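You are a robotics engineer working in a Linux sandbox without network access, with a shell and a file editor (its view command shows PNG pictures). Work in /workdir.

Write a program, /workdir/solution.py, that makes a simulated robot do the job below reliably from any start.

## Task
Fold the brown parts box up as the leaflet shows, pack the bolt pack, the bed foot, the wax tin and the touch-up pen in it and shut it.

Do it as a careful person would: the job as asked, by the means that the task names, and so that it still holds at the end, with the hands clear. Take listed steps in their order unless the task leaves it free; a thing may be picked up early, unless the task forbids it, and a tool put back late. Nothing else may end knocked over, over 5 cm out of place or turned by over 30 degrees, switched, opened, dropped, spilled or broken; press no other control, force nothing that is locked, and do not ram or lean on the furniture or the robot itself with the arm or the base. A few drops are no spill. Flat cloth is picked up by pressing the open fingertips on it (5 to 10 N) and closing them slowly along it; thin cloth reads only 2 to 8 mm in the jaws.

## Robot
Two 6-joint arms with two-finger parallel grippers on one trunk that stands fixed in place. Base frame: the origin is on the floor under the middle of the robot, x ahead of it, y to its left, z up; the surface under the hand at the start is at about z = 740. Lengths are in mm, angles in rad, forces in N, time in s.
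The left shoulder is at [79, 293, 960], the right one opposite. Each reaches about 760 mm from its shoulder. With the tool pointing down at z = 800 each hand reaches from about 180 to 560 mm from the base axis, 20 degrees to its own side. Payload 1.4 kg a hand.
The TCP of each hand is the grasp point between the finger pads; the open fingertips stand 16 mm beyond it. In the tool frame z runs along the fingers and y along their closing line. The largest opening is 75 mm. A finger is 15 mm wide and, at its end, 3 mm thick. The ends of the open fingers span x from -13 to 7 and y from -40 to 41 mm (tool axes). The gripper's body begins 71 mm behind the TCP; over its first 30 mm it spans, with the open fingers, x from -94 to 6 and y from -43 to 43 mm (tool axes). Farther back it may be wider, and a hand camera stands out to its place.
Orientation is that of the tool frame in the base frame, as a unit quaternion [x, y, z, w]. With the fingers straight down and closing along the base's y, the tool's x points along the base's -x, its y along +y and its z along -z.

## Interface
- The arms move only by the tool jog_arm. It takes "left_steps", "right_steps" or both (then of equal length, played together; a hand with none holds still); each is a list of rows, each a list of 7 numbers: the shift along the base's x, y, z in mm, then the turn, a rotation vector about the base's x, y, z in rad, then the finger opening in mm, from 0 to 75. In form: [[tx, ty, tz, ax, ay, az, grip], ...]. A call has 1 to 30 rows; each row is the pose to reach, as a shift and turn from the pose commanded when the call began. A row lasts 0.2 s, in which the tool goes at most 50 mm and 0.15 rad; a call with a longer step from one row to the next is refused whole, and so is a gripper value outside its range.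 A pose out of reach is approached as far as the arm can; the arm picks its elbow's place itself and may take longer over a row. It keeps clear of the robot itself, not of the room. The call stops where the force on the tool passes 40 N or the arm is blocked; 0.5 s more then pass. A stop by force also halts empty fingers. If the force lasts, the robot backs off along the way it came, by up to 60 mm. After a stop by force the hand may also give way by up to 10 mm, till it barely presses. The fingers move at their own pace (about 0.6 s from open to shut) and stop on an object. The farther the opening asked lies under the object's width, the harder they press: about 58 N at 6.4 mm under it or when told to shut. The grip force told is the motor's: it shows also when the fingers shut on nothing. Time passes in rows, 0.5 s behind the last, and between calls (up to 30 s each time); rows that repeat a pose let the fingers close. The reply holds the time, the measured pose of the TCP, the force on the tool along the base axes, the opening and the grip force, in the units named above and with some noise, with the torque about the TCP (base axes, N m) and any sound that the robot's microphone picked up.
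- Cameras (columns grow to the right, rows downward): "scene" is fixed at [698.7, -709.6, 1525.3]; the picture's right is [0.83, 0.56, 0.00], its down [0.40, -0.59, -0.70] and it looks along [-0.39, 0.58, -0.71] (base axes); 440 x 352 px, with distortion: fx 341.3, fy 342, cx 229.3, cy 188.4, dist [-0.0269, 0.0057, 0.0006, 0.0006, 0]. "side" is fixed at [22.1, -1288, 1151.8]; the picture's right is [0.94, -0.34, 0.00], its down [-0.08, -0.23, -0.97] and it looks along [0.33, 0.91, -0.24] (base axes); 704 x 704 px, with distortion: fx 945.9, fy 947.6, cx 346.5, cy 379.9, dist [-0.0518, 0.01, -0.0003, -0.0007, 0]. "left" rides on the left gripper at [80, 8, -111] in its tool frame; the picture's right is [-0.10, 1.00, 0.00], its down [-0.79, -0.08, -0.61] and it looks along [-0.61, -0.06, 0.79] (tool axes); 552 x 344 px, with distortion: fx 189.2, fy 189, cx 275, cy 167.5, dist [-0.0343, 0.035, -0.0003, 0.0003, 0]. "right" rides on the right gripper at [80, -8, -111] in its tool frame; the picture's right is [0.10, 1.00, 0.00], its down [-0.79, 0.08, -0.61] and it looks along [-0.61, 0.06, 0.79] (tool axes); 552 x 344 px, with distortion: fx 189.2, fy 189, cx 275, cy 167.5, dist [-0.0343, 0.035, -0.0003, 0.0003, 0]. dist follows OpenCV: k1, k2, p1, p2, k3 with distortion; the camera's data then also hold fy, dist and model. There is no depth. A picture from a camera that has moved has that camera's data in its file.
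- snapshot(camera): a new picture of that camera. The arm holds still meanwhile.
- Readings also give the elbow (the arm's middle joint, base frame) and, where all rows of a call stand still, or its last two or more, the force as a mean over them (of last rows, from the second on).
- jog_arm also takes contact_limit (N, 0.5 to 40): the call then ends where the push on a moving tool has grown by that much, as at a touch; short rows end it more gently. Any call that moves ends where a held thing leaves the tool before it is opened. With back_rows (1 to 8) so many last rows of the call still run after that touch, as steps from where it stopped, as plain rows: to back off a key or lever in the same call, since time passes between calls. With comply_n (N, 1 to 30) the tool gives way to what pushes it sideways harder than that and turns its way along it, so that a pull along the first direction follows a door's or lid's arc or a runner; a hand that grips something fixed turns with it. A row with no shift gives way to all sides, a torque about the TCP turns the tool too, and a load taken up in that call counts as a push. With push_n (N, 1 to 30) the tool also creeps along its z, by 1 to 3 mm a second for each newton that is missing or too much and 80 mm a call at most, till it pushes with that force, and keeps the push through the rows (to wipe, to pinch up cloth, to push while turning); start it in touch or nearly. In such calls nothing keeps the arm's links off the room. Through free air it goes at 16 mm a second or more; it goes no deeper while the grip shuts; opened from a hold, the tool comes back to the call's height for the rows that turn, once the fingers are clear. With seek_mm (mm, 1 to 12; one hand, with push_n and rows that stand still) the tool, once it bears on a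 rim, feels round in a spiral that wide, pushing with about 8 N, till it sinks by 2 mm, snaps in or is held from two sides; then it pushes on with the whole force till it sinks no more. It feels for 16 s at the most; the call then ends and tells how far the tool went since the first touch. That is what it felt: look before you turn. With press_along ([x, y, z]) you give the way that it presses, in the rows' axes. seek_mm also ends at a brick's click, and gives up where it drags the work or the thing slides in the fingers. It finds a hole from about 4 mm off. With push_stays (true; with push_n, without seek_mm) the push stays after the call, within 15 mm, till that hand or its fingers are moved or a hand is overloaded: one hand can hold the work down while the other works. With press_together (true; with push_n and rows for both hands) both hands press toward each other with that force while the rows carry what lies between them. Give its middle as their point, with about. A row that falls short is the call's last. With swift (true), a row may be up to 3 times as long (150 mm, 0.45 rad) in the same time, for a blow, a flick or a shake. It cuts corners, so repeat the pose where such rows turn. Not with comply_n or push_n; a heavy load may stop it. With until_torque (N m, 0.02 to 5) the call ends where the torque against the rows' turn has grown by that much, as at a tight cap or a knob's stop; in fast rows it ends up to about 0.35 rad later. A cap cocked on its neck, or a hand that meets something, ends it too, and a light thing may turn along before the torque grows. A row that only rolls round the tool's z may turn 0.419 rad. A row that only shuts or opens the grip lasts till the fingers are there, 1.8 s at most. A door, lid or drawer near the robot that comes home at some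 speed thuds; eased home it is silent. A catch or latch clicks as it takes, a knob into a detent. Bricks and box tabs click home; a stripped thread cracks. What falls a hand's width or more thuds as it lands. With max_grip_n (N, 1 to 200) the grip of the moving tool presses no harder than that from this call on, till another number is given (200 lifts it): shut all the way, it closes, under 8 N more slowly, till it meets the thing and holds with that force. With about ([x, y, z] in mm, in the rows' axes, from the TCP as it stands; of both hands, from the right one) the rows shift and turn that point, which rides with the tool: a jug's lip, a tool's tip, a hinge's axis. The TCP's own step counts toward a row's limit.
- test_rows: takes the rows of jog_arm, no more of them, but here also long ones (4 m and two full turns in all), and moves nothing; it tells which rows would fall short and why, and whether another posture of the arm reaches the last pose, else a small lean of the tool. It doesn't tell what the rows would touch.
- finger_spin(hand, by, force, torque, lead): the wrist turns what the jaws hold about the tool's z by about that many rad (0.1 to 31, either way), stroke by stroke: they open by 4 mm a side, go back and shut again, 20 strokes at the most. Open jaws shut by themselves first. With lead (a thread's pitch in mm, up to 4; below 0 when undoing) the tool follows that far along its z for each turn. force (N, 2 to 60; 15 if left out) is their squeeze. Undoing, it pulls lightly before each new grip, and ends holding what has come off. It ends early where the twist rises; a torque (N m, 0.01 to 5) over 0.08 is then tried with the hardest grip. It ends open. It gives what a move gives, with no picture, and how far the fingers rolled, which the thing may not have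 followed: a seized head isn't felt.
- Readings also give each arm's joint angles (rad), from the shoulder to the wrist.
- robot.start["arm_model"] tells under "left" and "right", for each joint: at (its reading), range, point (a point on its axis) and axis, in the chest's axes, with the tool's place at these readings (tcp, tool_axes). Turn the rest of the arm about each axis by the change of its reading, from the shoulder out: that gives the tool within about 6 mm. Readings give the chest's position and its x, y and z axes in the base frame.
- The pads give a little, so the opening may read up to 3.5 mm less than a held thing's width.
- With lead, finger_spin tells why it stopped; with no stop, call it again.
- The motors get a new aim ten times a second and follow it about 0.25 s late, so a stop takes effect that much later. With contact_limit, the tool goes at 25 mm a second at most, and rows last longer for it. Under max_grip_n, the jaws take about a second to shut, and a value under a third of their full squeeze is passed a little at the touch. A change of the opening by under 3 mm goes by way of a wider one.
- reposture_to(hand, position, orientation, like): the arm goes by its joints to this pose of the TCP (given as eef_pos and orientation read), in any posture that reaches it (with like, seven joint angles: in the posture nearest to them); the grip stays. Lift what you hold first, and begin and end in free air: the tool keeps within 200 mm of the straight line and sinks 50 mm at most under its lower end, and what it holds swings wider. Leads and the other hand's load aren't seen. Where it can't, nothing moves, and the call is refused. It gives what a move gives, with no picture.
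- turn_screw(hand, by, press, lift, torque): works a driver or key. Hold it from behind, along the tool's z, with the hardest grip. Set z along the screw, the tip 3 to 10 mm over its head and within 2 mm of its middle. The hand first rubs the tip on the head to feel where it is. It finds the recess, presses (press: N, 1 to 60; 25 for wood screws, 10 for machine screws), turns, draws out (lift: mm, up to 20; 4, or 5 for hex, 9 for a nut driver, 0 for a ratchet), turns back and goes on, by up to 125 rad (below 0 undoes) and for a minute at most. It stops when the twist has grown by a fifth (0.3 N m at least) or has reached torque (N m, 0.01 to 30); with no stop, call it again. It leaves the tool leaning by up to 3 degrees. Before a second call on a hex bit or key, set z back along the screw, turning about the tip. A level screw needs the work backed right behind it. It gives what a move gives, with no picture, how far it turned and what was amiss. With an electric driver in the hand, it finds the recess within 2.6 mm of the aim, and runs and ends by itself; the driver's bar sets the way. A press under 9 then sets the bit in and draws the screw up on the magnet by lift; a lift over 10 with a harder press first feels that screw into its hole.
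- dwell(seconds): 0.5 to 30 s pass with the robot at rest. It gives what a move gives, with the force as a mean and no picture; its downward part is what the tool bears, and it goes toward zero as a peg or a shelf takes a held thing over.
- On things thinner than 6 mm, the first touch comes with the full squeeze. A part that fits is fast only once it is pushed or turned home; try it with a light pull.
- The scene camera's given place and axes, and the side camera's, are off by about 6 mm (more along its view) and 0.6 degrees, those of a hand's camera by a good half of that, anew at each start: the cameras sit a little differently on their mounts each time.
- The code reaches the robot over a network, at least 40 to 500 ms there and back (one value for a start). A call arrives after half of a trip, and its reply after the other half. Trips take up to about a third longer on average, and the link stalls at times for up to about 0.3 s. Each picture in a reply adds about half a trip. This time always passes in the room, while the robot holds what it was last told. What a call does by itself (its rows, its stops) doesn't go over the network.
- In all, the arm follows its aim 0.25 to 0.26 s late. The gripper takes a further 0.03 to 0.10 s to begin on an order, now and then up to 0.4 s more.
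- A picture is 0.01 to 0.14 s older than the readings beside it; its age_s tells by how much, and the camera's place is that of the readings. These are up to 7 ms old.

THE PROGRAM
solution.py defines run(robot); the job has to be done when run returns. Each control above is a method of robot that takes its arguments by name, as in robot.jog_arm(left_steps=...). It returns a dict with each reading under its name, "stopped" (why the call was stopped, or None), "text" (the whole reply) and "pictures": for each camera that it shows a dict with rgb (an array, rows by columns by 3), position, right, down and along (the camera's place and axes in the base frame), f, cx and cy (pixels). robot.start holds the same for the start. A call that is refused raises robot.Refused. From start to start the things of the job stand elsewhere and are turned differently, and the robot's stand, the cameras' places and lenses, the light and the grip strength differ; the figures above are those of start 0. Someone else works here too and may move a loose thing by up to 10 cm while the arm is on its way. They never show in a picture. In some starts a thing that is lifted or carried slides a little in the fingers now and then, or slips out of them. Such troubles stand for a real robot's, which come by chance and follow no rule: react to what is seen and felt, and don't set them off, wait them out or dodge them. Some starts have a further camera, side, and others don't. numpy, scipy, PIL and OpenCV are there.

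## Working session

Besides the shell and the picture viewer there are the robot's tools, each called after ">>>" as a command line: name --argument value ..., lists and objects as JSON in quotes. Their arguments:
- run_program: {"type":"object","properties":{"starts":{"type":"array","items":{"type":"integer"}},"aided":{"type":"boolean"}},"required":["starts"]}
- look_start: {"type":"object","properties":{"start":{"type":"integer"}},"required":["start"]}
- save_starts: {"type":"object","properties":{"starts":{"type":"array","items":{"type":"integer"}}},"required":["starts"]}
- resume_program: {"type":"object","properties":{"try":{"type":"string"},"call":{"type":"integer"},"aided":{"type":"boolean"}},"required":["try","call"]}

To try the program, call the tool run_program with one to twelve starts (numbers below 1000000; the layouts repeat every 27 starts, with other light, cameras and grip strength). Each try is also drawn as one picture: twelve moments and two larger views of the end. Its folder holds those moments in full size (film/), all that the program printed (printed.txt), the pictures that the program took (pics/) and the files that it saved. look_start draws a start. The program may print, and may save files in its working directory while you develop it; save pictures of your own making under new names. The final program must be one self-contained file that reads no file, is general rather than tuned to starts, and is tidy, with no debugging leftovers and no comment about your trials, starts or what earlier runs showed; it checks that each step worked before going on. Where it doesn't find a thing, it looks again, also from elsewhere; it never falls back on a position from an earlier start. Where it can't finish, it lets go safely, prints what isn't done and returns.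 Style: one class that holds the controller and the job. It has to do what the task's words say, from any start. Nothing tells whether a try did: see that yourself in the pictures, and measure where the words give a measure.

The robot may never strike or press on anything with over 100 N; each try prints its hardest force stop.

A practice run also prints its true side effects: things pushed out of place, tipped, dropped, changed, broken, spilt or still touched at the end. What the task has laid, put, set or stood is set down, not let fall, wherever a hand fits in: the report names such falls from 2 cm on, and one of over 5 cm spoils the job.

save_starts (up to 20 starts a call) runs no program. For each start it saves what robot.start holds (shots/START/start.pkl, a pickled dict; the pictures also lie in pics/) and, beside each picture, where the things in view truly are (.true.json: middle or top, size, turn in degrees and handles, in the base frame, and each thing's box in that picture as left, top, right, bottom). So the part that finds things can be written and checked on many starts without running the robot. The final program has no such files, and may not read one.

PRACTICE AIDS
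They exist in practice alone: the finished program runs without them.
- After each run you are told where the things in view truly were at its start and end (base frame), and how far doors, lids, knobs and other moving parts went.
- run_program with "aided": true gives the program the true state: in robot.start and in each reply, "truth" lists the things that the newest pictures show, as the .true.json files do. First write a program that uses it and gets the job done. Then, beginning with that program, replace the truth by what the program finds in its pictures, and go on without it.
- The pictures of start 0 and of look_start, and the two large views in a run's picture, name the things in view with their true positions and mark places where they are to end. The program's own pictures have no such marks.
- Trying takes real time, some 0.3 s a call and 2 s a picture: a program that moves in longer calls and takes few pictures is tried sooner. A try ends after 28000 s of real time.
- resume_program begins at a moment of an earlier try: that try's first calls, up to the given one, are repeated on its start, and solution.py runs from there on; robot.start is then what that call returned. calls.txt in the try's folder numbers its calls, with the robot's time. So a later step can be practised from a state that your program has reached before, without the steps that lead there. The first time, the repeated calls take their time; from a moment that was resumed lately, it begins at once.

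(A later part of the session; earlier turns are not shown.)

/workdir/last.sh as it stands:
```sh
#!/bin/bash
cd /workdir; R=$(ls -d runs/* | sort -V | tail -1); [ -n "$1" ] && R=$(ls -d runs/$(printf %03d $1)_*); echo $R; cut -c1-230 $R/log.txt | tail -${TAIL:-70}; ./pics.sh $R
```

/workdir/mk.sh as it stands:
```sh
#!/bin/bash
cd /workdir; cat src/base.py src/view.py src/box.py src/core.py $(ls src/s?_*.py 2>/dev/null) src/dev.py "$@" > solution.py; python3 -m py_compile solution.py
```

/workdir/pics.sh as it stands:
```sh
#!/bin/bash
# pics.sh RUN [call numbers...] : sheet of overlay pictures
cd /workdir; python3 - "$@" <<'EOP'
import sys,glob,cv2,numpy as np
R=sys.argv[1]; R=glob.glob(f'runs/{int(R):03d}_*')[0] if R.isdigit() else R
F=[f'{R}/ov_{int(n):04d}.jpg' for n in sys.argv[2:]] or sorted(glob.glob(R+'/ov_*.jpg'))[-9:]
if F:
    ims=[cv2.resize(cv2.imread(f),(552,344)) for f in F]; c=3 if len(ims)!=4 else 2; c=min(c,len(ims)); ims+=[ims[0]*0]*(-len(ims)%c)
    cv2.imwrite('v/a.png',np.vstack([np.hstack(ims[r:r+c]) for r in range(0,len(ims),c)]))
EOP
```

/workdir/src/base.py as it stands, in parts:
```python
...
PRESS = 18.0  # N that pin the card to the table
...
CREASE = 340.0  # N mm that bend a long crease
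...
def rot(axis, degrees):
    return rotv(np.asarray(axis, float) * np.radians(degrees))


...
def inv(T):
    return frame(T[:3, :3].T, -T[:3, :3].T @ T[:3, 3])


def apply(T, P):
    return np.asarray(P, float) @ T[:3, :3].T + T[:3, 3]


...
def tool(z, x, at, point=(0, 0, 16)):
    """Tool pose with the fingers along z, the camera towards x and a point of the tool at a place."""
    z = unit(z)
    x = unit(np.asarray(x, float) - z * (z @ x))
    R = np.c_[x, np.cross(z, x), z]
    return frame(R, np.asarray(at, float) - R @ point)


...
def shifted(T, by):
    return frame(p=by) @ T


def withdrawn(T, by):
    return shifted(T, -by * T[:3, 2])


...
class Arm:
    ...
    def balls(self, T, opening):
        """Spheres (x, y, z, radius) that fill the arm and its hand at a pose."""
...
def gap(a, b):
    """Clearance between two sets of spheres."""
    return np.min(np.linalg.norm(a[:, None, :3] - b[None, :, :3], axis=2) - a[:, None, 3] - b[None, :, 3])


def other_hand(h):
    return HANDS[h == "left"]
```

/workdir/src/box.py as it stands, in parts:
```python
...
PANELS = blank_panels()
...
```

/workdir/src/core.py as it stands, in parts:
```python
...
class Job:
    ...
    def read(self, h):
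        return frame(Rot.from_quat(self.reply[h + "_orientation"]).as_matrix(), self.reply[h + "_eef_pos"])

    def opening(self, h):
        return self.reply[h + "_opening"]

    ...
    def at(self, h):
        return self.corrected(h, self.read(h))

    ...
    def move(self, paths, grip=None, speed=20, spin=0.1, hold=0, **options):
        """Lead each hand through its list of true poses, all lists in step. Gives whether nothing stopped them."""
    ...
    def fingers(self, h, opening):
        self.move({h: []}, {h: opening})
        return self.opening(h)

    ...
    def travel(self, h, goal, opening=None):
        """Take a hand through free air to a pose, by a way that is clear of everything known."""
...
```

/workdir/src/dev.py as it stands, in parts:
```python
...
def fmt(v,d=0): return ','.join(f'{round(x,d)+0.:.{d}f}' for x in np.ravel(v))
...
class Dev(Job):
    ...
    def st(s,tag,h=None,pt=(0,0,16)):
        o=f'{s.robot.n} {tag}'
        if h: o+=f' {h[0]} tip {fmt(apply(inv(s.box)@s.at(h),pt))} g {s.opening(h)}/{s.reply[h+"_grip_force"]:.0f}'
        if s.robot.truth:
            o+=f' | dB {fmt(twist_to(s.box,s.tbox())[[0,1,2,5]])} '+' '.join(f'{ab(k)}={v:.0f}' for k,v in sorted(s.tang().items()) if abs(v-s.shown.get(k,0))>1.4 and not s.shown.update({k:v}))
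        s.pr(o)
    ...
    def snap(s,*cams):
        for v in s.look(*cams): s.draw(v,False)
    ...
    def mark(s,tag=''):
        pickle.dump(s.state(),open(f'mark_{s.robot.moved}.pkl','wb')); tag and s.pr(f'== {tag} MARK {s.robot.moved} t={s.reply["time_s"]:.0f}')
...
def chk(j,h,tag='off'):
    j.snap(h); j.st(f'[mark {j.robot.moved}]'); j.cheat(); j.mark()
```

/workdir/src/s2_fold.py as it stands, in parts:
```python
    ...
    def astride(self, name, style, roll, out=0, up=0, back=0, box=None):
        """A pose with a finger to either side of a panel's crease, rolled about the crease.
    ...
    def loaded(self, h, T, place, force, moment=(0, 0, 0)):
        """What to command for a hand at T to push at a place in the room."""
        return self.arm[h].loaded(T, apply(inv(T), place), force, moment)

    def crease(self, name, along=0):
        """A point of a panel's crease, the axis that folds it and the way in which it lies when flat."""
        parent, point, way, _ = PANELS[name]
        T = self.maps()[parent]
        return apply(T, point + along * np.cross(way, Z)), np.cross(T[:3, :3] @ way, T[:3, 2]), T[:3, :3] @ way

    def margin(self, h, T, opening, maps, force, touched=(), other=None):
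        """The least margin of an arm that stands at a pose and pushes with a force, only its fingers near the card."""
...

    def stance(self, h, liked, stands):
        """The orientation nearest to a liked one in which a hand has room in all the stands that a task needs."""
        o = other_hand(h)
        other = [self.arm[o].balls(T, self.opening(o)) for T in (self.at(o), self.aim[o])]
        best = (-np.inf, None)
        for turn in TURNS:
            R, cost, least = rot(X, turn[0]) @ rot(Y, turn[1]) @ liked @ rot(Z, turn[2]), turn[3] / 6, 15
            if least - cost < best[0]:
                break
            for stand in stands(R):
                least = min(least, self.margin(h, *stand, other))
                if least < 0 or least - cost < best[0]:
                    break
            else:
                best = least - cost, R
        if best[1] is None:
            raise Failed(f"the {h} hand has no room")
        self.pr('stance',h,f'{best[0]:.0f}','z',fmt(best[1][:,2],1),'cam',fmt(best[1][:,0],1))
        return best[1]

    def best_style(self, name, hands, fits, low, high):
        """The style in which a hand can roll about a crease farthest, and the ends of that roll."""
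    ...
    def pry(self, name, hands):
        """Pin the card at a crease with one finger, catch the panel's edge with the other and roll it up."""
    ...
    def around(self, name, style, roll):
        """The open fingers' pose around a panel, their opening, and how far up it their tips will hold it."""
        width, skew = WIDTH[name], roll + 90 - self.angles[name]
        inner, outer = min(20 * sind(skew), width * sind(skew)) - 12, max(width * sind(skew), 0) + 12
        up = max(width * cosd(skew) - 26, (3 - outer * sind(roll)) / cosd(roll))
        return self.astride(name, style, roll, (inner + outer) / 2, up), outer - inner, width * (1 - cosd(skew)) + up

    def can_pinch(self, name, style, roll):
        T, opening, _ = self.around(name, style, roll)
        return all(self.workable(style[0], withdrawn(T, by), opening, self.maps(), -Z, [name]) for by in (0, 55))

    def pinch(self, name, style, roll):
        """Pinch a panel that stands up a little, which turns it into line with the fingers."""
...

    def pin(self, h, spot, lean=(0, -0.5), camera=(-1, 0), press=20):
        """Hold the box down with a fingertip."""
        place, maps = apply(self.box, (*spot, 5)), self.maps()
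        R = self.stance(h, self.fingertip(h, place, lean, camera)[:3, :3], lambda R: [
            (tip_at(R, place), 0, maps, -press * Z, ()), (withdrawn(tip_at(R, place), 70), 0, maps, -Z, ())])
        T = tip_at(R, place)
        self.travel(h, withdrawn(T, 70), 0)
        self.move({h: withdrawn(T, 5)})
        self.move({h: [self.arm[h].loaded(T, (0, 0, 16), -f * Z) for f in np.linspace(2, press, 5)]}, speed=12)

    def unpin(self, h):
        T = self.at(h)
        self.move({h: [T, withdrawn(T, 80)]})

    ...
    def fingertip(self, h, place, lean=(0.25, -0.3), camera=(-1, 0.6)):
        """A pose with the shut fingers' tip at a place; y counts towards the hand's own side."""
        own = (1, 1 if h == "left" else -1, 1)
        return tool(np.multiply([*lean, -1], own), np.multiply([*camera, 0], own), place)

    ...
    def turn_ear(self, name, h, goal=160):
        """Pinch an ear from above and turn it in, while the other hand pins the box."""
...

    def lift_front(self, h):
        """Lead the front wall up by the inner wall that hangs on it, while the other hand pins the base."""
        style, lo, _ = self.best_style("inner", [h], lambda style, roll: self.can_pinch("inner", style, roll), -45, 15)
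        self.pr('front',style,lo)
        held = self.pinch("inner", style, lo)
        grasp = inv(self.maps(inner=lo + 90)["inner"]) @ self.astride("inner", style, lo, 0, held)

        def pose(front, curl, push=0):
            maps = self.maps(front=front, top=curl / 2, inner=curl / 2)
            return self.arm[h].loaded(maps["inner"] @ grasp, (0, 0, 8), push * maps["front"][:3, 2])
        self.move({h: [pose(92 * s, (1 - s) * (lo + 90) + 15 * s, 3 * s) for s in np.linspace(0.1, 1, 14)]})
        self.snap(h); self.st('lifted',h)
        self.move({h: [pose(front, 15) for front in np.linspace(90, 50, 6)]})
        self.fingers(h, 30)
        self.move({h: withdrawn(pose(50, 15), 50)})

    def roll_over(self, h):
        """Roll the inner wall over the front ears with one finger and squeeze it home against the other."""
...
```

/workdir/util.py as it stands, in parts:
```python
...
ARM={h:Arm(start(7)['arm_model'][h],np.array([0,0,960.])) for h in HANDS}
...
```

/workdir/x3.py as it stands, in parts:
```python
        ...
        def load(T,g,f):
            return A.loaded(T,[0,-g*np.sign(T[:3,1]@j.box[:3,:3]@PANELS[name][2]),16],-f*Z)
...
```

View /workdir/start0/pics/000_side.png

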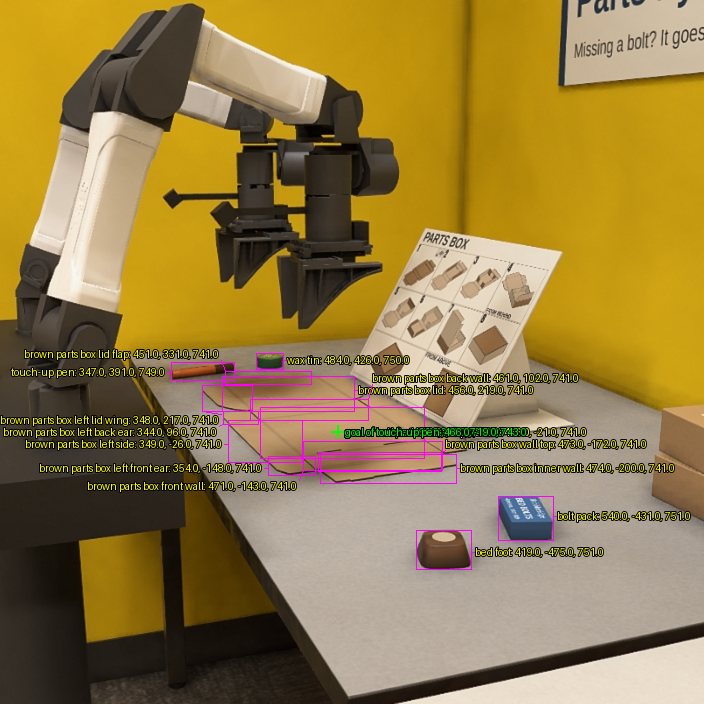

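```bash
cd /workdir && ./last.sh 37 && ls runs/037_start0 | head -30 && cat util.py && python3 -c "
import json
for t in json.load(open('shots/0/pics/000_scene.true.json')): print(str(t)[:420])
" 2>&1 | head -30
```

```text
runs/037_start0
stance left 14 z 0.0,-0.4,-0.9 cam -0.9,0.3,-0.2
ear front ear+ (1, -20, -1.0, 149.9375)
270 pinched r tip 96,-121,26 g 1.9/58 | dB 0,0,0,0 s+=78 w+=90
272 turned r tip 78,-70,29 g 1.9/58 | dB 0,0,0,0 fe+=146 s+=85
276 [mark 275] | dB 0,0,0,0 fe+=76 s+=72
ear front ear- (-1, -10, -1.1, 149.93125)
280 pinched r tip -98,-121,26 g 1.8/59 | dB 0,0,-1,0 s-=78
282 turned r tip -79,-67,31 g 1.8/58 | dB 0,0,-1,0 fe-=150 s-=85
286 [mark 285] | dB 1,0,0,0 fe-=78 s-=78
stance right 15 z 0.0,0.4,-0.9 cam -1.0,0.0,0.0
ear back ear+ (1, -20, -1.0, 149.9375)
296 pinched l tip 97,120,27 g 2.1/58 | dB 0,0,0,0 be+=-2 s+=78
298 turned l tip 76,70,31 g 1.8/59 | dB -2,0,1,1 be+=146 s+=84
302 [mark 301] | dB -3,0,0,1 be+=76 s+=72
ear back ear- (-1, -20, 4.0, 150.25)
310 pinched l tip -95,120,28 g 2.1/58 | dB 1,0,0,0 be-=4
312 turned l tip -82,66,35 g 2.1/58 | dB 0,0,0,0 be-=152 s-=82
316 [mark 315] | dB 0,0,0,0 be-=79 s-=78
pry inner ('right', 1, -15, 0) -3.567072461681357 21.5
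327 rolled r tip -13,-176,11 g 45.7/14 | dB 0,-2,0,0 inner=20 top=5
330 [mark 329] | dB -1,0,0,0 inner=3 top=-1
pry inner ('right', 1, -15, 0) -3.5728518516808423 21.5
339 rolled r tip -8,-173,10 g 42.0/0 | dB 0,2,0,0 
342 [mark 341] | dB 0,2,0,0 
pry inner ('right', 1, -15, 0) -3.571270026295765 21.5
351 rolled r tip -11,-179,12 g 44.6/12 | dB -1,-4,0,0 inner=21 top=5
354 [mark 353] | dB -1,-1,0,0 inner=4 top=-1
pry inner ('right', 1, -15, 0) -3.5742990971023505 21.5
363 rolled r tip -11,-177,12 g 44.9/11 | dB 0,-3,0,0 inner=24 top=4
366 [mark 365] | dB 0,-1,0,0 inner=5 top=-1
stance left 12 z 0.0,-0.4,-0.9 cam -0.8,0.6,-0.3
== pinned MARK 369 t=601
front ('right', 1, 0, 0) -45.0
376 pinched r tip -3,-196,36 g 0.0/45 | dB 0,0,-1,0 
378 lifted r tip 1,-63,113 g 0.0/44 | dB 0,0,-1,0 
382 [mark 381] | dB 0,0,-1,0 
385 ro (0.1, 4.0) r tip 11,-240,23 g 57.7/0 | dB 0,0,0,0 
  !! 386 ['stopped in row 4 (right hand): the force on the tool passed its limit at 40 N (the readings are from after the stop); the commande']
387 ro (75, 30) r tip 11,-234,24 g 57.8/0 | dB 0,0,0,0 
389 ro (88, 55) r tip -2,-89,46 g 57.8/0 | dB 0,2,0,0 
391 ro (90, 75) r tip -4,-85,36 g 54.1/0 | dB 0,2,0,0 
393 ro (90, 95) r tip -4,-89,29 g 49.1/0 | dB 0,2,0,0 
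395 ro (90, 115) r tip -4,-94,27 g 42.0/0 | dB 0,2,0,0 
397 ro (90, 135) r tip -4,-102,22 g 34.1/0 | dB 0,2,0,0 
399 ro (90, 155) r tip -4,-108,19 g 23.9/0 | dB 0,2,0,0 
401 ro (90, 175) r tip -2,-108,18 g 13.0/0 | dB 0,2,0,0 
403 ro (90, 180) r tip -3,-108,17 g 6.0/0 | dB 0,2,0,0 
407 [mark 406] | dB 0,2,0,0 
calls.txt
film
film.png
log.pkl
log.txt
mark_275.pkl
mark_285.pkl
mark_301.pkl
mark_315.pkl
mark_329.pkl
mark_341.pkl
mark_353.pkl
mark_365.pkl
mark_369.pkl
mark_381.pkl
mark_406.pkl
ov_0270.jpg
ov_0272.jpg
ov_0276.jpg
ov_0280.jpg
ov_0282.jpg
ov_0286.jpg
ov_0296.jpg
ov_0298.jpg
ov_0302.jpg
ov_0310.jpg
ov_0312.jpg
ov_0316.jpg
ov_0327.jpg
ov_0330.jpg
import numpy as np, cv2, json, pickle
def proj(c,P):
    P=np.asarray(P,float); d=P-np.asarray(c['position'])
    z=d@np.asarray(c['along']); x=d@np.asarray(c['right'])/z; y=d@np.asarray(c['down'])/z
    k1,k2,p1,p2,k3=c.get('dist',[0]*5); r2=x*x+y*y; f=1+k1*r2+k2*r2*r2+k3*r2**3
    xd=x*f+2*p1*x*y+p2*(r2+2*x*x); yd=y*f+p1*(r2+2*y*y)+2*p2*x*y
    u=c['f']*xd+c['cx']; v=c.get('fy',c['f'])*yd+c['cy']
    u=np.where(z>1,u,-1e4)
    return np.stack([u,v],-1)
def truth(i):
    T={}
    for c in ['scene','left','right','side']:
        for t in json.load(open(f'shots/{i}/pics/000_{c}.true.json'))['things']: T[t['name']]=t
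    return T
def start(i): return pickle.load(open(f'shots/{i}/start.pkl','rb'))
def boxframe(T):
    b=T['brown parts box']; c=np.array(b['centre'],float)
    ref={'lid flap':(0,351.7),'lid':(0,239.2),'inner wall':(0,-179.5),'wall top':(0,-151.2),'front wall':(0,-122.1),'back wall':(0,122.3),'left side':(-117.3,0),'right side':(117.3,0),'left lid wing':(-107.2,242.6),'right lid wing':(107.2,242.6),'left front ear':(-117,-122.5),'right front ear':(117,-122.5),'left back ear':(-117,121.7),'right back ear':(117,121.7)}
    A=[(0,0)];B=[c[:2]]
    for n,p in ref.items():
        if 'brown parts box '+n in T: A.append(p);B.append(T['brown parts box '+n]['centre'][:2])
    A=np.array(A,float);B=np.array(B,float);a=A-A.mean(0);bb=B-B.mean(0)
    th=np.arctan2((a[:,0]*bb[:,1]-a[:,1]*bb[:,0]).sum(),(a*bb).sum())
    R=np.array([[np.cos(th),-np.sin(th),0],[np.sin(th),np.cos(th),0],[0,0,1]])
    o=np.r_[B.mean(0)-R[:2,:2]@A.mean(0),740]
    return o,R
import sys,glob
exec(open('/workdir/src/base.py').read())
def loadrun(R):
    if isinstance(R,int): R=glob.glob(f'/workdir/runs/{R:03d}_*')[0]
    d=pickle.load(open(R+'/log.pkl','rb'))
    snaps=[l for l in d['log'] if l['kind']=='snap']
    files=sorted([f for f in glob.glob(R+'/pics/*.png')],key=lambda f:int(f.split('/')[-1].split('_')[0]))[-len(snaps):] if snaps else []
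    for l,f in zip(snaps,files):
        assert f.endswith(l['cam']+'.png'),(f,l['cam'])
        l['pic']['rgb']=cv2.imread(f)[...,::-1].copy(); l['file']=f
    d['snaps']=snaps
    return d
def readpose(r,h): return frame(Rot.from_quat(r[h+'_orientation']).as_matrix(), r[h+'_eef_pos'])
def sheet(ims,cols,name='v/a.png',scale=1):
    H=max(i.shape[0] for i in ims);W=max(i.shape[1] for i in ims)
    ims=[cv2.copyMakeBorder(i,0,H-i.shape[0],0,W-i.shape[1],0) for i in ims]
    ims+= [np.zeros_like(ims[0])]*(-len(ims)%cols)
    o=np.vstack([np.hstack(ims[r:r+cols]) for r in range(0,len(ims),cols)])
    if scale!=1: o=cv2.resize(o,None,fx=scale,fy=scale,interpolation=cv2.INTER_AREA if scale<1 else cv2.INTER_CUBIC)
    cv2.imwrite('/workdir/'+name,o[...,::-1])
def top(c,x=(0,900),y=(-650,650),s=4,z=740):
    Xg,Yg=np.meshgrid(np.arange(x[1],x[0],-s),np.arange(y[1],y[0],-s),indexing='ij')
    uv=proj(c,np.stack([Xg,Yg,0*Xg+z],-1)).astype(np.float32)
    return cv2.remap(c['rgb'],uv[...,0],uv[...,1],cv2.INTER_LINEAR)
exec(''.join(open(f).read() for f in ['/workdir/src/view.py','/workdir/src/box.py','/workdir/src/core.py']+sorted(glob.glob('/workdir/src/s?_*.py'))+['/workdir/src/dev.py']))
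ARM={h:Arm(start(7)['arm_model'][h],np.array([0,0,960.])) for h in HANDS}
np.set_printoptions(suppress=True,precision=2,linewidth=200,legacy='1.25')
time_s
things
```

```bash
cd /workdir && cat > x9.py <<'EOF'
RESUME=(36,263)
def main(j):
    j.travel('left',j.fingertip('left',(330,300,860)),0)
    for k in range(4):
        j.pry('inner',['right']); chk(j,'right')
        if j.angles['inner']+j.angles['top']>18: break
    j.pin('left',(-10,260),press=12)
    for name in ('front ear+','front ear-'): j.turn_ear(name,'right'); chk(j,'right')
    j.unpin('left')
    j.pin('right',(0,-128),press=12)
    for name in ('back ear+','back ear-'): j.turn_ear(name,'left'); chk(j,'left')
    j.unpin('right'); j.travel('right',j.fingertip('right',(330,-300,860)),0)
    j.pin('left',(0,30),(0,-.7),press=18); j.mark('pinned')
    j.lift_front('right'); chk(j,'right')
    j.roll_over('right'); j.unpin('left'); chk(j,'right')
EOF
./mk.sh x9.py
```

```text
(no output)
```

>>> resume_program --try "036_start0" --call 263 --aided true

```text
start 0: the program ran to its end; ended at 613 s after 117 calls; force stops 0; side effects: parts box inner is still touched; picture: runs/038_start0/film.png
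truly, at the start (base frame, mm): brown parts box middle [466.0, -21.0, 741.0], turned 3.0 degrees; bolt pack middle [540.0, -431.0, 751.0], turned -109.0 degrees; brown parts box inside top [466.0, -19.0, 743.0], turned 3.0 degrees; bed foot middle [419.0, -475.0, 751.0], turned 164.0 degrees; wax tin middle [484.0, 426.0, 750.0], turned 46.0 degrees; touch-up pen middle [347.0, 391.0, 749.0], turned 100.0 degrees; brown parts box left front ear middle [354.0, -148.0, 741.0], turned to -0.0 degrees (shut 90.0, open 0.0); brown parts box left lid wing middle [348.0, 217.0, 741.0], turned to 0.0 degrees (shut 90.0, open 0.0); brown parts box left back ear middle [344.0, 96.0, 741.0], turned to 0.0 degrees (shut 90.0, open 0.0); brown parts box lid middle [456.0, 219.0, 741.0], turned to 0.0 degrees (shut 90.0, open 0.0); brown parts box wall top middle [473.0, -172.0, 741.0], turned to -0.0 degrees (shut 90.0, open 0.0); brown parts box inner wall middle [474.0, -200.0, 741.0], turned to 0.0 degrees (shut 90.0, open 0.0); brown parts box front wall middle [471.0, -143.0, 741.0], turned to -0.0 degrees (shut 90.0, open 0.0); brown parts box back wall middle [461.0, 102.0, 741.0], turned to -0.0 degrees (shut 90.0, open 0.0); brown parts box left side middle [349.0, -26.0, 741.0], turned to 0.0 degrees (shut 90.0, open 0.0); brown parts box lid flap middle [451.0, 331.0, 741.0], turned to 0.0 degrees (shut 90.0, open 0.0)
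truly, at the end (base frame, mm): brown parts box middle [399.0, -21.0, 741.0], turned 0.0 degrees; bolt pack middle [540.0, -431.0, 751.0], turned -109.0 degrees; brown parts box inside top [399.0, -19.0, 743.0], turned 0.0 degrees; bed foot middle [419.0, -475.0, 751.0], turned 164.0 degrees; wax tin middle [484.0, 426.0, 750.0], turned 46.0 degrees; touch-up pen middle [347.0, 391.0, 749.0], turned 100.0 degrees; brown parts box inner wall middle [400.0, -103.0, 810.0], turned to 63.7 degrees (shut 90.0, open 0.0); brown parts box wall top middle [400.0, -125.0, 796.0], turned to 8.4 degrees (shut 90.0, open 0.0); brown parts box front wall middle [400.0, -122.0, 767.0], turned to 81.7 degrees (shut 90.0, open 0.0); brown parts box left back ear middle [326.0, 77.0, 774.0], turned to 78.8 degrees (shut 90.0, open 0.0); brown parts box left front ear middle [329.0, -117.0, 775.0], turned to 86.7 degrees (shut 90.0, open 0.0); brown parts box right front ear middle [472.0, -116.0, 775.0], turned to 86.6 degrees (shut 90.0, open 0.0); brown parts box back wall middle [398.0, 101.0, 742.0], turned to 0.1 degrees (shut 90.0, open 0.0); brown parts box right back ear middle [472.0, 79.0, 774.0], turned to 76.7 degrees (shut 90.0, open 0.0); brown parts box left side middle [300.0, -22.0, 766.0], turned to 72.6 degrees (shut 90.0, open 0.0); brown parts box right side middle [499.0, -20.0, 766.0], turned to 71.9 degrees (shut 90.0, open 0.0)
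truly, parts that move: brown parts box left front ear turns from 90 (shut) to 0 (open) degrees: -0 at the start, -2 to 149.5 on the way, 86.7 at the end; brown parts box left lid wing turns from 90 (shut) to 0 (open) degrees: 0 at the start, 0 to 1 on the way, 0.9 at the end; brown parts box left back ear turns from 90 (shut) to 0 (open) degrees: 0 at the start, -1.1 to 151.8 on the way, 78.8 at the end; brown parts box lid turns from 90 (shut) to 0 (open) degrees: 0 at the start, -0.1 to 0.1 on the way, -0.1 at the end; brown parts box wall top turns from 90 (shut) to 0 (open) degrees: -0 at the start, -0.9 to 15 on the way, 8.4 at the end; brown parts box inner wall turns from 90 (shut) to 0 (open) degrees: 0 at the start, 0 to 68 on the way, 63.7 at the end; brown parts box front wall turns from 90 (shut) to 0 (open) degrees: -0 at the start, -0.2 to 98.4 on the way, 81.7 at the end; brown parts box back wall turns from 90 (shut) to 0 (open) degrees: -0 at the start, -0.7 to 0.2 on the way, 0.1 at the end
```

```bash
cd /workdir && ./last.sh | grep -v -e "^ear" -e pinched.*fe -e turned -e stance
```

```text
runs/038_start0
pry inner ('right', 1, 0, 0) -3.567072461681357 33.0
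270 rolled r tip -1,-169,16 g 45.1/16 | dB 1,3,-1,0 inner=29 s+=71 s-=77 top=6
273 [mark 272] | dB 1,4,0,0 inner=9 top=-1
pry inner ('right', 1, -15, 0) -3.22699794781358 45.0
280 rolled r tip -8,-167,21 g 42.6/5 | dB 0,0,-1,0 inner=52 top=5
283 [mark 282] | dB 0,0,0,0 inner=22 top=-0 w+=90
292 pinched r tip 98,-121,27 g 2.2/58 | dB 0,0,0,0 s+=77
298 [mark 297] | dB 0,0,0,0 fe+=77 s+=72
310 [mark 309] | dB 1,0,0,0 fe-=78 s-=78
321 pinched l tip 97,121,27 g 2.3/57 | dB 0,0,0,0 be+=-2 s+=78
327 [mark 326] | dB 0,0,0,0 be+=77 s+=72
334 pinched l tip -96,121,26 g 1.9/58 | dB 0,0,0,0 be-=4
340 [mark 339] | dB 0,0,-1,0 be-=79 s-=78
== pinned MARK 345 t=574
front ('right', 1, 0, 0) -45.0
349 pinched r tip -2,-181,29 g 1.8/58 | dB 1,-1,0,0 inner=37 top=6
351 lifted r tip 0,-84,97 g 2.2/58 | dB 1,-1,0,0 front=89 fe+=89 fe-=89 inner=18 s+=70 s-=75 top=1
355 [mark 354] | dB 1,-1,0,0 front=43 fe+=77 fe-=78
358 ro (42.9, 16.900000000000002) r tip -1,-176,43 g 58.1/0 | dB 0,0,0,0 
360 ro (75, 30) r tip -1,-119,63 g 58.1/0 | dB 0,0,0,0 front=79 fe+=85 fe-=86 inner=25 top=2
362 ro (88, 55) r tip -1,-91,56 g 58.1/0 | dB 0,0,0,0 front=95 fe+=102 fe-=107 inner=36 top=8
364 ro (90, 75) r tip -1,-84,51 g 54.3/1 | dB 0,0,0,0 front=97 fe+=115 fe-=121 inner=49 s-=73 top=14
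366 ro (90, 95) r tip -1,-83,55 g 49.3/1 | dB 0,0,0,0 fe+=118 fe-=123 inner=50 s-=71
368 ro (90, 115) r tip -1,-82,59 g 42.3/1 | dB 0,0,0,0 fe-=120 inner=53 s+=71
370 ro (90, 135) r tip 0,-79,62 g 34.2/1 | dB 0,0,0,0 fe+=120 inner=55
372 ro (90, 155) r tip 1,-77,62 g 24.4/1 | dB 0,0,0,0 inner=59
374 ro (90, 175) r tip 1,-72,62 g 12.9/2 | dB 0,0,0,0 inner=62 s+=73 s-=72
376 ro (90, 180) r tip 1,-70,61 g 6.8/5 | dB 0,0,0,0 inner=63
380 [mark 379] | dB 0,0,0,0 front=82 fe+=87 fe-=87 top=8
```

```bash
cd /workdir && ./pics.sh 38 349 351 355 358 360 362 364 370 376
```

```text
(no output)
```

View /workdir/v/a.png

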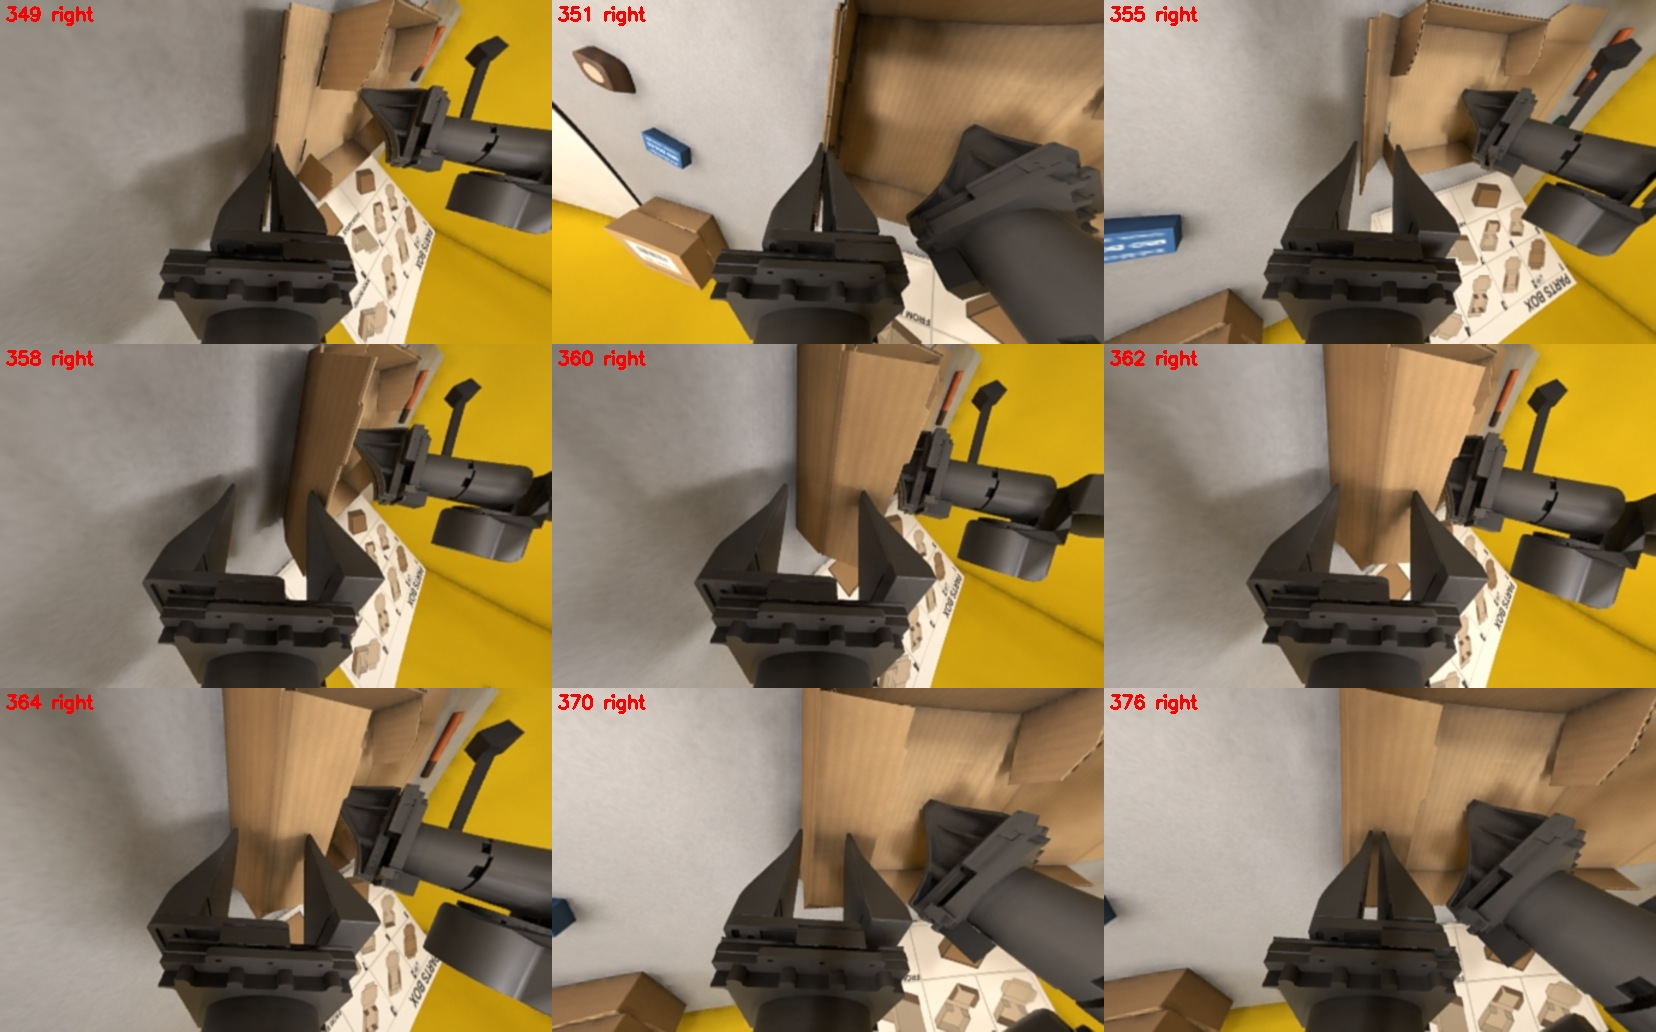

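```bash
cd /workdir && python3 - <<'EOF'
s=open('src/s2_fold.py').read()
i=s.index('    def lift_front')
s=s[:i]+'''    def front_maps(self, front, curl):
        return self.maps(front=front, top=curl / 2, inner=curl / 2)

    def lift_front(self, h):
        """Curl the inner wall and lead the front wall up by it, while the other hand pins the base."""
        style, lo, _ = self.best_style("inner", [h], lambda style, roll: self.can_pinch("inner", style, roll), -45, 15)
        held = self.around("inner", style, lo)[2]
        grasp = inv(self.maps(inner=lo + 90)["inner"]) @ self.astride("inner", style, lo, 0, held)
        axis = self.crease("front")[1]

        def pose(front, curl, push=0, twist=0):
            maps = self.front_maps(front, curl)
            ridge = apply(maps["front"], PANELS["top"][1])
            return self.loaded(h, maps["inner"] @ grasp, ridge, push * maps["front"][:3, 2], twist * axis)
        curling = [pose(0, curl, -7, CREASE) for curl in np.linspace(lo + 100, 128, 10)]
        lifting = [pose(0, curl) for curl in (110, 90)] + [pose(70 * s, 75 - 20 * s, 6) for s in np.linspace(0.1, 1, 10)]
        self.pin(other_hand(h), (0, 35), (0, -0.8), beside=[curling[-1], lifting[-1]])
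        self.pinch("inner", style, lo)
        self.move({h: curling})
        self.snap(h); self.st('curled',h)
        self.move({h: lifting})
        self.snap(h); self.st('lifted',h)
        self.move({h: [pose(front, 60) for front in np.linspace(65, 35, 5)]})
        self.fingers(h, 30)
        self.move({h: withdrawn(pose(35, 60), 50)})

    def roll_over(self, h):
        """Roll the inner wall over the front ears with one finger and squeeze it home against the other."""
        def pose(front, curl, lean, opening, push=0, press=0):
            maps = self.front_maps(front, curl)
            R = self.box[:3, :3] @ rot(X, lean)
            T = tool(-R[:, 2], -R[:, 0], apply(maps["inner"], (0, -182, 0)) - opening / 2 * R[:, 1])
            wall = maps["front"]
            return self.loaded(h, T, apply(wall, PANELS["top"][1]), push * wall[:3, 2] + press * wall[:3, 1])
        front, curl = self.angles["front"], self.angles["top"] + self.angles["inner"]
        self.travel(h, shifted(pose(front, curl, 45, 45), self.box[:3, :3] @ (0, -35, 5)), 45)
        steps = [(front, curl, 45, 45, 0, 0), (55, 75, 45, 45, 3, 0), (72, 85, 45, 45, 4, 2)]
        for curl in np.linspace(95, 180, 6):
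            maps = self.front_maps(86, curl)
            span = (apply(maps["inner"], (0, -182, 0)) - apply(maps["front"], (0, -130 + (curl - 95) / 9, 0))) @ self.box[:3, :3]
            steps.append((86, curl, np.degrees(np.arctan2(span[2], span[1])), np.linalg.norm(span) - 2, 4, 6))
        for step in steps:
            self.move({h: pose(*step)}, {h: step[3]}, speed=10)
            self.snap(h); self.st(f'ro {fmt(step[:4])} want {fmt(apply(inv(self.box)@pose(*step[:4]),(0,0,16)))}',h)
        self.fingers(h, 0)
        for front in (90, 94, 90):
            self.move({h: pose(front, 180, 90 - front, 10, 4, 6)}, speed=3)
            self.snap(h); self.st(f'rock {front}',h)
        self.move({h: pose(90, 180, 0, 10)})
        self.fingers(h, 35)
        self.move({h: withdrawn(pose(90, 180, 0, 10), 80)})
'''
s=s.replace('''def stance(self, h, liked, stands):''','''def stance(self, h, liked, stands, beside=()):''')
s=s.replace('''        other = [self.arm[o].balls(T, self.opening(o)) for T in (self.at(o), self.aim[o])]
        best = (-np.inf, None)''','''        other = [np.vstack([self.arm[o].balls(T, self.opening(o)) for T in (now, *beside)])
                 for now in (self.at(o), self.aim[o])]
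        best = (-np.inf, None)''')
s=s.replace("camera=(-1, 0), press=20):","camera=(-1, 0), press=PRESS, beside=()):").replace("0, maps, -Z, ())])\n        T = tip_at","0, maps, -Z, ())], beside)\n        T = tip_at")
open('src/s2_fold.py','w').write(s)
EOF
cat > x9.py <<'EOF'
RESUME=(38,339)
def main(j):
    j.unpin('right'); j.travel('right',j.fingertip('right',(330,-300,860)),0); j.mark('ears')
    j.lift_front('right'); chk(j,'right')
    j.roll_over('right'); j.unpin('left'); chk(j,'right')
EOF
./mk.sh x9.py
```

```text
(no output)
```

>>> resume_program --try "038_start0" --call 339 --aided true

```text
start 0: the program ran to its end; ended at 567 s after 2 calls; force stops 0; side effects: none; picture: runs/039_start0/film.png
truly, at the start (base frame, mm): brown parts box middle [466.0, -21.0, 741.0], turned 3.0 degrees; bolt pack middle [540.0, -431.0, 751.0], turned -109.0 degrees; brown parts box inside top [466.0, -19.0, 743.0], turned 3.0 degrees; bed foot middle [419.0, -475.0, 751.0], turned 164.0 degrees; wax tin middle [484.0, 426.0, 750.0], turned 46.0 degrees; touch-up pen middle [347.0, 391.0, 749.0], turned 100.0 degrees; brown parts box left front ear middle [354.0, -148.0, 741.0], turned to -0.0 degrees (shut 90.0, open 0.0); brown parts box left lid wing middle [348.0, 217.0, 741.0], turned to 0.0 degrees (shut 90.0, open 0.0); brown parts box left back ear middle [344.0, 96.0, 741.0], turned to 0.0 degrees (shut 90.0, open 0.0); brown parts box lid middle [456.0, 219.0, 741.0], turned to 0.0 degrees (shut 90.0, open 0.0); brown parts box wall top middle [473.0, -172.0, 741.0], turned to -0.0 degrees (shut 90.0, open 0.0); brown parts box inner wall middle [474.0, -200.0, 741.0], turned to 0.0 degrees (shut 90.0, open 0.0); brown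 parts box front wall middle [471.0, -143.0, 741.0], turned to -0.0 degrees (shut 90.0, open 0.0); brown parts box back wall middle [461.0, 102.0, 741.0], turned to -0.0 degrees (shut 90.0, open 0.0); brown parts box left side middle [349.0, -26.0, 741.0], turned to 0.0 degrees (shut 90.0, open 0.0); brown parts box lid flap middle [451.0, 331.0, 741.0], turned to 0.0 degrees (shut 90.0, open 0.0)
truly, at the end (base frame, mm): brown parts box middle [398.0, -20.0, 742.0], turned 0.0 degrees; bolt pack middle [540.0, -431.0, 751.0], turned -109.0 degrees; brown parts box inside top [398.0, -18.0, 743.0], turned 0.0 degrees; bed foot middle [419.0, -475.0, 751.0], turned 164.0 degrees; wax tin middle [484.0, 426.0, 750.0], turned 46.0 degrees; touch-up pen middle [347.0, 391.0, 749.0], turned 100.0 degrees; brown parts box left back ear middle [328.0, 79.0, 772.0], turned to 78.9 degrees (shut 90.0, open 0.0); brown parts box back wall middle [397.0, 103.0, 742.0], turned to 0.0 degrees (shut 90.0, open 0.0); brown parts box left side middle [302.0, -20.0, 767.0], turned to 78.3 degrees (shut 90.0, open 0.0); brown parts box right back ear middle [470.0, 81.0, 774.0], turned to 76.8 degrees (shut 90.0, open 0.0); brown parts box left lid wing middle [290.0, 222.0, 742.0], turned to 0.9 degrees (shut 90.0, open 0.0); brown parts box lid middle [397.0, 220.0, 742.0], turned to -0.0 degrees (shut 90.0, open 0.0); brown parts box inner wall middle [400.0, -197.0, 751.0], turned to 22.4 degrees (shut 90.0, open 0.0); brown parts box right side middle [498.0, -19.0, 766.0], turned to 72.3 degrees (shut 90.0, open 0.0); brown parts box wall top middle [399.0, -171.0, 742.0], turned to 0.2 degrees (shut 90.0, open 0.0); brown parts box left front ear middle [330.0, -120.0, 772.0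], turned to 77.5 degrees (shut 90.0, open 0.0)
truly, parts that move: brown parts box left front ear turns from 90 (shut) to 0 (open) degrees: -0 at the start, -2 to 149.5 on the way, 77.5 at the end; brown parts box left lid wing turns from 90 (shut) to 0 (open) degrees: 0 at the start, 0 to 1 on the way, 0.9 at the end; brown parts box left back ear turns from 90 (shut) to 0 (open) degrees: 0 at the start, -1.1 to 151.8 on the way, 78.9 at the end; brown parts box lid turns from 90 (shut) to 0 (open) degrees: 0 at the start, 0 to 0.1 on the way, -0 at the end; brown parts box wall top turns from 90 (shut) to 0 (open) degrees: -0 at the start, -0.9 to 6.1 on the way, 0.2 at the end; brown parts box inner wall turns from 90 (shut) to 0 (open) degrees: 0 at the start, 0 to 51.8 on the way, 22.4 at the end; brown parts box front wall turns from 90 (shut) to 0 (open) degrees: -0 at the start, -0.2 to 0.4 on the way, -0 at the end; brown parts box back wall turns from 90 (shut) to 0 (open) degrees: -0 at the start, -0.7 to -0 on the way, 0 at the end
```

```bash
cd /workdir && ./last.sh
```

```text
runs/039_start0
== ears MARK 341 t=567
n
    try: main(j)
  File "solution.py", line 1169, in main
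    j.lift_front('right'); chk(j,'right')
  File "solution.py", line 1041, in lift_front
    self.pin(other_hand(h), (0, 35), (0, -0.8), beside=[curling[-1], lifting[-1]])
  File "solution.py", line 900, in pin
    R = self.stance(h, self.fingertip(h, place, lean, camera)[:3, :3], lambda R: [
        (tip_at(R, place), 0, maps, -press * Z, ()), (withdrawn(tip_at(R, place), 70), 0, maps, -Z, ())], beside)
  File "solution.py", line 808, in stance
    raise Failed(f"the {h} hand has no room")
<run_path>.Failed: the left hand has no room
```

```bash
cd /workdir && cat >> util.py <<'EOF'
class _R:
    pr=staticmethod(print)
def job(run,mark):
    j=Dev.__new__(Dev); j.__dict__.update(pickle.load(open(glob.glob(f'/workdir/runs/{run:03d}_*')[0]+f'/mark_{mark}.pkl','rb'))); j.arm=ARM; j.robot=_R; return j
EOF
cat > t9.py <<'EOF'
from util import *
j=job(39,341); h='right'
style=('right',1,0,0); lo=-45
held = j.around("inner", style, lo)[2]
grasp = inv(j.maps(inner=lo + 90)["inner"]) @ j.astride("inner", style, lo, 0, held)
axis = j.crease("front")[1]
def pose(front, curl, push=0, twist=0):
    maps = j.front_maps(front, curl)
    ridge = apply(maps["front"], PANELS["top"][1])
    return j.loaded(h, maps["inner"] @ grasp, ridge, push * maps["front"][:3, 2], twist * axis)
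P=[pose(0,128,-7,340),pose(0,115,-7,340),pose(70,55,6),pose(60,50,6)]
for spot in ((0,35),(0,60),(-50,35),(50,35),(0,90)):
  for lean in ((0,-.5),(0,-.8),(0,-1.2),(.4,-.8),(-.3,-.8)):
    for cam in ((-1,0),(0,1)):
        T=j.fingertip('left',apply(j.box,(*spot,5)),lean,cam); L=ARM['left'].loaded(T,(0,0,16),-18*Z)
        m=j.margin('left',T,0,j.maps(),-18*Z)
        if m>0: print(spot,lean,cam,f'{m:.0f}',fmt([gap(ARM['left'].balls(L,0),ARM[h].balls(p,0)) for p in P]))
EOF
python3 t9.py
```

```text
(0, 35) (0, -0.5) (0, 1) 22 -24,14,-18,24
(0, 35) (0, -0.8) (0, 1) 12 5,51,17,67
(0, 60) (0, -0.5) (0, 1) 16 -10,32,3,48
(0, 60) (0, -0.8) (0, 1) 7 24,72,24,91
(0, 60) (0.4, -0.8) (-1, 0) 2 72,121,65,135
(-50, 35) (0, -0.5) (0, 1) 19 8,48,-15,22
(-50, 35) (0, -0.8) (0, 1) 3 42,78,26,64
(-50, 35) (-0.3, -0.8) (0, 1) 10 -9,40,15,58
(50, 35) (0, -0.5) (0, 1) 20 -58,-1,-19,31
(50, 35) (0, -0.8) (0, 1) 2 -15,40,12,72
(50, 35) (0.4, -0.8) (0, 1) 13 26,70,28,70
(0, 90) (0, -0.5) (0, 1) 17 13,58,9,77
(0, 90) (0, -0.8) (0, 1) 18 51,99,40,113
(0, 90) (0.4, -0.8) (-1, 0) 12 98,147,83,158
(0, 90) (-0.3, -0.8) (0, 1) 1 32,86,27,100
```

```bash
cd /workdir && sed -i 's/np.linspace(lo + 100, 128, 10)/np.linspace(lo + 100, 120, 10)/; s/pose(70 \* s, 75 - 20 \* s, 6)/pose(64 * s, 72 - 20 * s, 6)/; s/(0, 35), (0, -0.8), beside/(0, 35), (0, -0.8), (0, 1), beside/; s/pose(front, 60) for front in np.linspace(65, 35, 5)/pose(front, 60) for front in np.linspace(55, 32, 5)/; s/withdrawn(pose(35, 60), 50)/withdrawn(pose(32, 60), 50)/' src/s2_fold.py && cat > x9.py <<'EOF'
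RESUME=(39,341)
def main(j):
    j.lift_front('right'); chk(j,'right')
    j.roll_over('right'); j.unpin('left'); chk(j,'right')
EOF
./mk.sh x9.py
```

```text
(no output)
```

>>> resume_program --try "039_start0" --call 341 --aided true

```text
start 0: the program ran to its end; ended at 628 s after 46 calls; force stops 0; side effects: none; picture: runs/040_start0/film.png
truly, at the start (base frame, mm): brown parts box middle [466.0, -21.0, 741.0], turned 3.0 degrees; bolt pack middle [540.0, -431.0, 751.0], turned -109.0 degrees; brown parts box inside top [466.0, -19.0, 743.0], turned 3.0 degrees; bed foot middle [419.0, -475.0, 751.0], turned 164.0 degrees; wax tin middle [484.0, 426.0, 750.0], turned 46.0 degrees; touch-up pen middle [347.0, 391.0, 749.0], turned 100.0 degrees; brown parts box left front ear middle [354.0, -148.0, 741.0], turned to -0.0 degrees (shut 90.0, open 0.0); brown parts box left lid wing middle [348.0, 217.0, 741.0], turned to 0.0 degrees (shut 90.0, open 0.0); brown parts box left back ear middle [344.0, 96.0, 741.0], turned to 0.0 degrees (shut 90.0, open 0.0); brown parts box lid middle [456.0, 219.0, 741.0], turned to 0.0 degrees (shut 90.0, open 0.0); brown parts box wall top middle [473.0, -172.0, 741.0], turned to -0.0 degrees (shut 90.0, open 0.0); brown parts box inner wall middle [474.0, -200.0, 741.0], turned to 0.0 degrees (shut 90.0, open 0.0); brown parts box front wall middle [471.0, -143.0, 741.0], turned to -0.0 degrees (shut 90.0, open 0.0); brown parts box back wall middle [461.0, 102.0, 741.0], turned to -0.0 degrees (shut 90.0, open 0.0); brown parts box left side middle [349.0, -26.0, 741.0], turned to 0.0 degrees (shut 90.0, open 0.0); brown parts box lid flap middle [451.0, 331.0, 741.0], turned to 0.0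 degrees (shut 90.0, open 0.0)
truly, at the end (base frame, mm): brown parts box middle [401.0, -35.0, 741.0], turned 2.0 degrees; bolt pack middle [540.0, -431.0, 751.0], turned -109.0 degrees; brown parts box inside top [401.0, -33.0, 743.0], turned 2.0 degrees; bed foot middle [419.0, -475.0, 751.0], turned 164.0 degrees; wax tin middle [484.0, 426.0, 750.0], turned 46.0 degrees; touch-up pen middle [347.0, 391.0, 749.0], turned 100.0 degrees; brown parts box left back ear middle [323.0, 68.0, 774.0], turned to 66.5 degrees (shut 90.0, open 0.0); brown parts box inner wall middle [405.0, -155.0, 813.0], turned to 53.5 degrees (shut 90.0, open 0.0); brown parts box wall top middle [405.0, -162.0, 787.0], turned to 1.3 degrees (shut 90.0, open 0.0); brown parts box back wall middle [398.0, 87.0, 741.0], turned to -0.0 degrees (shut 90.0, open 0.0); brown parts box front wall middle [405.0, -146.0, 763.0], turned to 56.0 degrees (shut 90.0, open 0.0); brown parts box right front ear middle [477.0, -133.0, 775.0], turned to 76.6 degrees (shut 90.0, open 0.0); brown parts box left front ear middle [331.0, -136.0, 775.0], turned to 77.4 degrees (shut 90.0, open 0.0); brown parts box left side middle [301.0, -38.0, 766.0], turned to 69.9 degrees (shut 90.0, open 0.0); brown parts box right back ear middle [472.0, 67.0, 775.0], turned to 76.6 degrees (shut 90.0, open 0.0); brown parts box lid middle [395.0, 204.0, 741.0], turned to 0.0 degrees (shut 90.0, open 0.0)
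truly, parts that move: brown parts box left front ear turns from 90 (shut) to 0 (open) degrees: -0 at the start, -0 to 128.4 on the way, 77.4 at the end; brown parts box left lid wing turns from 90 (shut) to 0 (open) degrees: 0 at the start, 0 to 0.9 on the way, 0.9 at the end; brown parts box left back ear turns from 90 (shut) to 0 (open) degrees: 0 at the start, 0 to 78.9 on the way, 66.5 at the end; brown parts box lid turns from 90 (shut) to 0 (open) degrees: 0 at the start, -0.1 to 0 on the way, 0 at the end; brown parts box wall top turns from 90 (shut) to 0 (open) degrees: -0 at the start, -1.6 to 11.1 on the way, 1.3 at the end; brown parts box inner wall turns from 90 (shut) to 0 (open) degrees: 0 at the start, 0 to 107.7 on the way, 53.5 at the end; brown parts box front wall turns from 90 (shut) to 0 (open) degrees: -0 at the start, -0 to 98.7 on the way, 56 at the end; brown parts box back wall turns from 90 (shut) to 0 (open) degrees: -0 at the start, -0 to 0.3 on the way, -0 at the end
```

```bash
cd /workdir && ./last.sh
```

```text
runs/040_start0
stance left 3 z 0.3,-0.6,-0.7 cam -0.9,0.1,-0.5
348 pinched r tip -2,-183,24 g 1.9/58 | dB 10,-13,0,0 be+=77 be-=79 front=4 fe+=76 fe-=77 inner=35 s+=72 s-=78 top=6
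350 curled r tip 0,-151,30 g 1.9/58 | dB 10,-14,0,0 front=5 inner=108 top=11
352 lifted r tip 0,-95,84 g 1.9/58 | dB 10,-15,0,0 front=94 fe+=99 fe-=103 inner=23 s+=69 s-=75 top=-2
356 [mark 355] | dB 10,-15,0,0 front=45 fe+=77 fe-=78 inner=45
359 ro 45,45,45,45 want 0,-153,56 r tip -2,-153,52 g 45.3/0 | dB 0,0,0,0 inner=49 top=0
361 ro 55,75,45,45 want 0,-125,56 r tip -3,-118,63 g 45.3/0 | dB 0,0,0,0 front=68 fe+=80 fe-=82 inner=55
363 ro 72,85,45,45 want 0,-100,52 r tip -2,-92,57 g 45.3/0 | dB 0,0,0,0 front=85 fe+=92 fe-=88 inner=64 top=3
365 ro 86,95,36,38 want 0,-83,47 r tip -2,-77,54 g 38.1/1 | dB 0,0,0,0 front=96 fe+=112 fe-=118 s+=72 s-=73 top=5
367 ro 86,112,27,34 want 0,-83,42 r tip -2,-76,56 g 34.1/0 | dB 0,0,0,0 fe+=115 fe-=119 top=7
369 ro 86,129,19,29 want 0,-84,36 r tip -2,-76,57 g 29.6/2 | dB 0,0,0,0 fe-=117 inner=68
371 ro 86,146,11,23 want 0,-87,32 r tip -1,-76,59 g 24.6/6 | dB 0,0,0,0 fe+=116 inner=69 s+=73
373 ro 86,163,4,16 want 0,-90,28 r tip 0,-77,59 g 15.3/0 | dB 0,0,0,0 front=98 fe+=125 fe-=121
375 ro 86,180,-1,8 want 0,-94,25 r tip 0,-78,59 g 8.9/2 | dB 0,0,0,0 fe-=127 inner=68 top=9
378 rock 90 r tip 1,-75,60 g 0.0/45 | dB 0,0,0,0 fe+=128 inner=70
380 rock 94 r tip 1,-75,60 g 0.0/44 | dB 0,0,0,0 
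382 rock 90 r tip 1,-74,60 g 0.0/45 | dB 0,0,0,0 
387 [mark 386] | dB -7,0,0,1 be-=66 front=56 fe+=77 fe-=77 inner=54 s-=70 top=1
```

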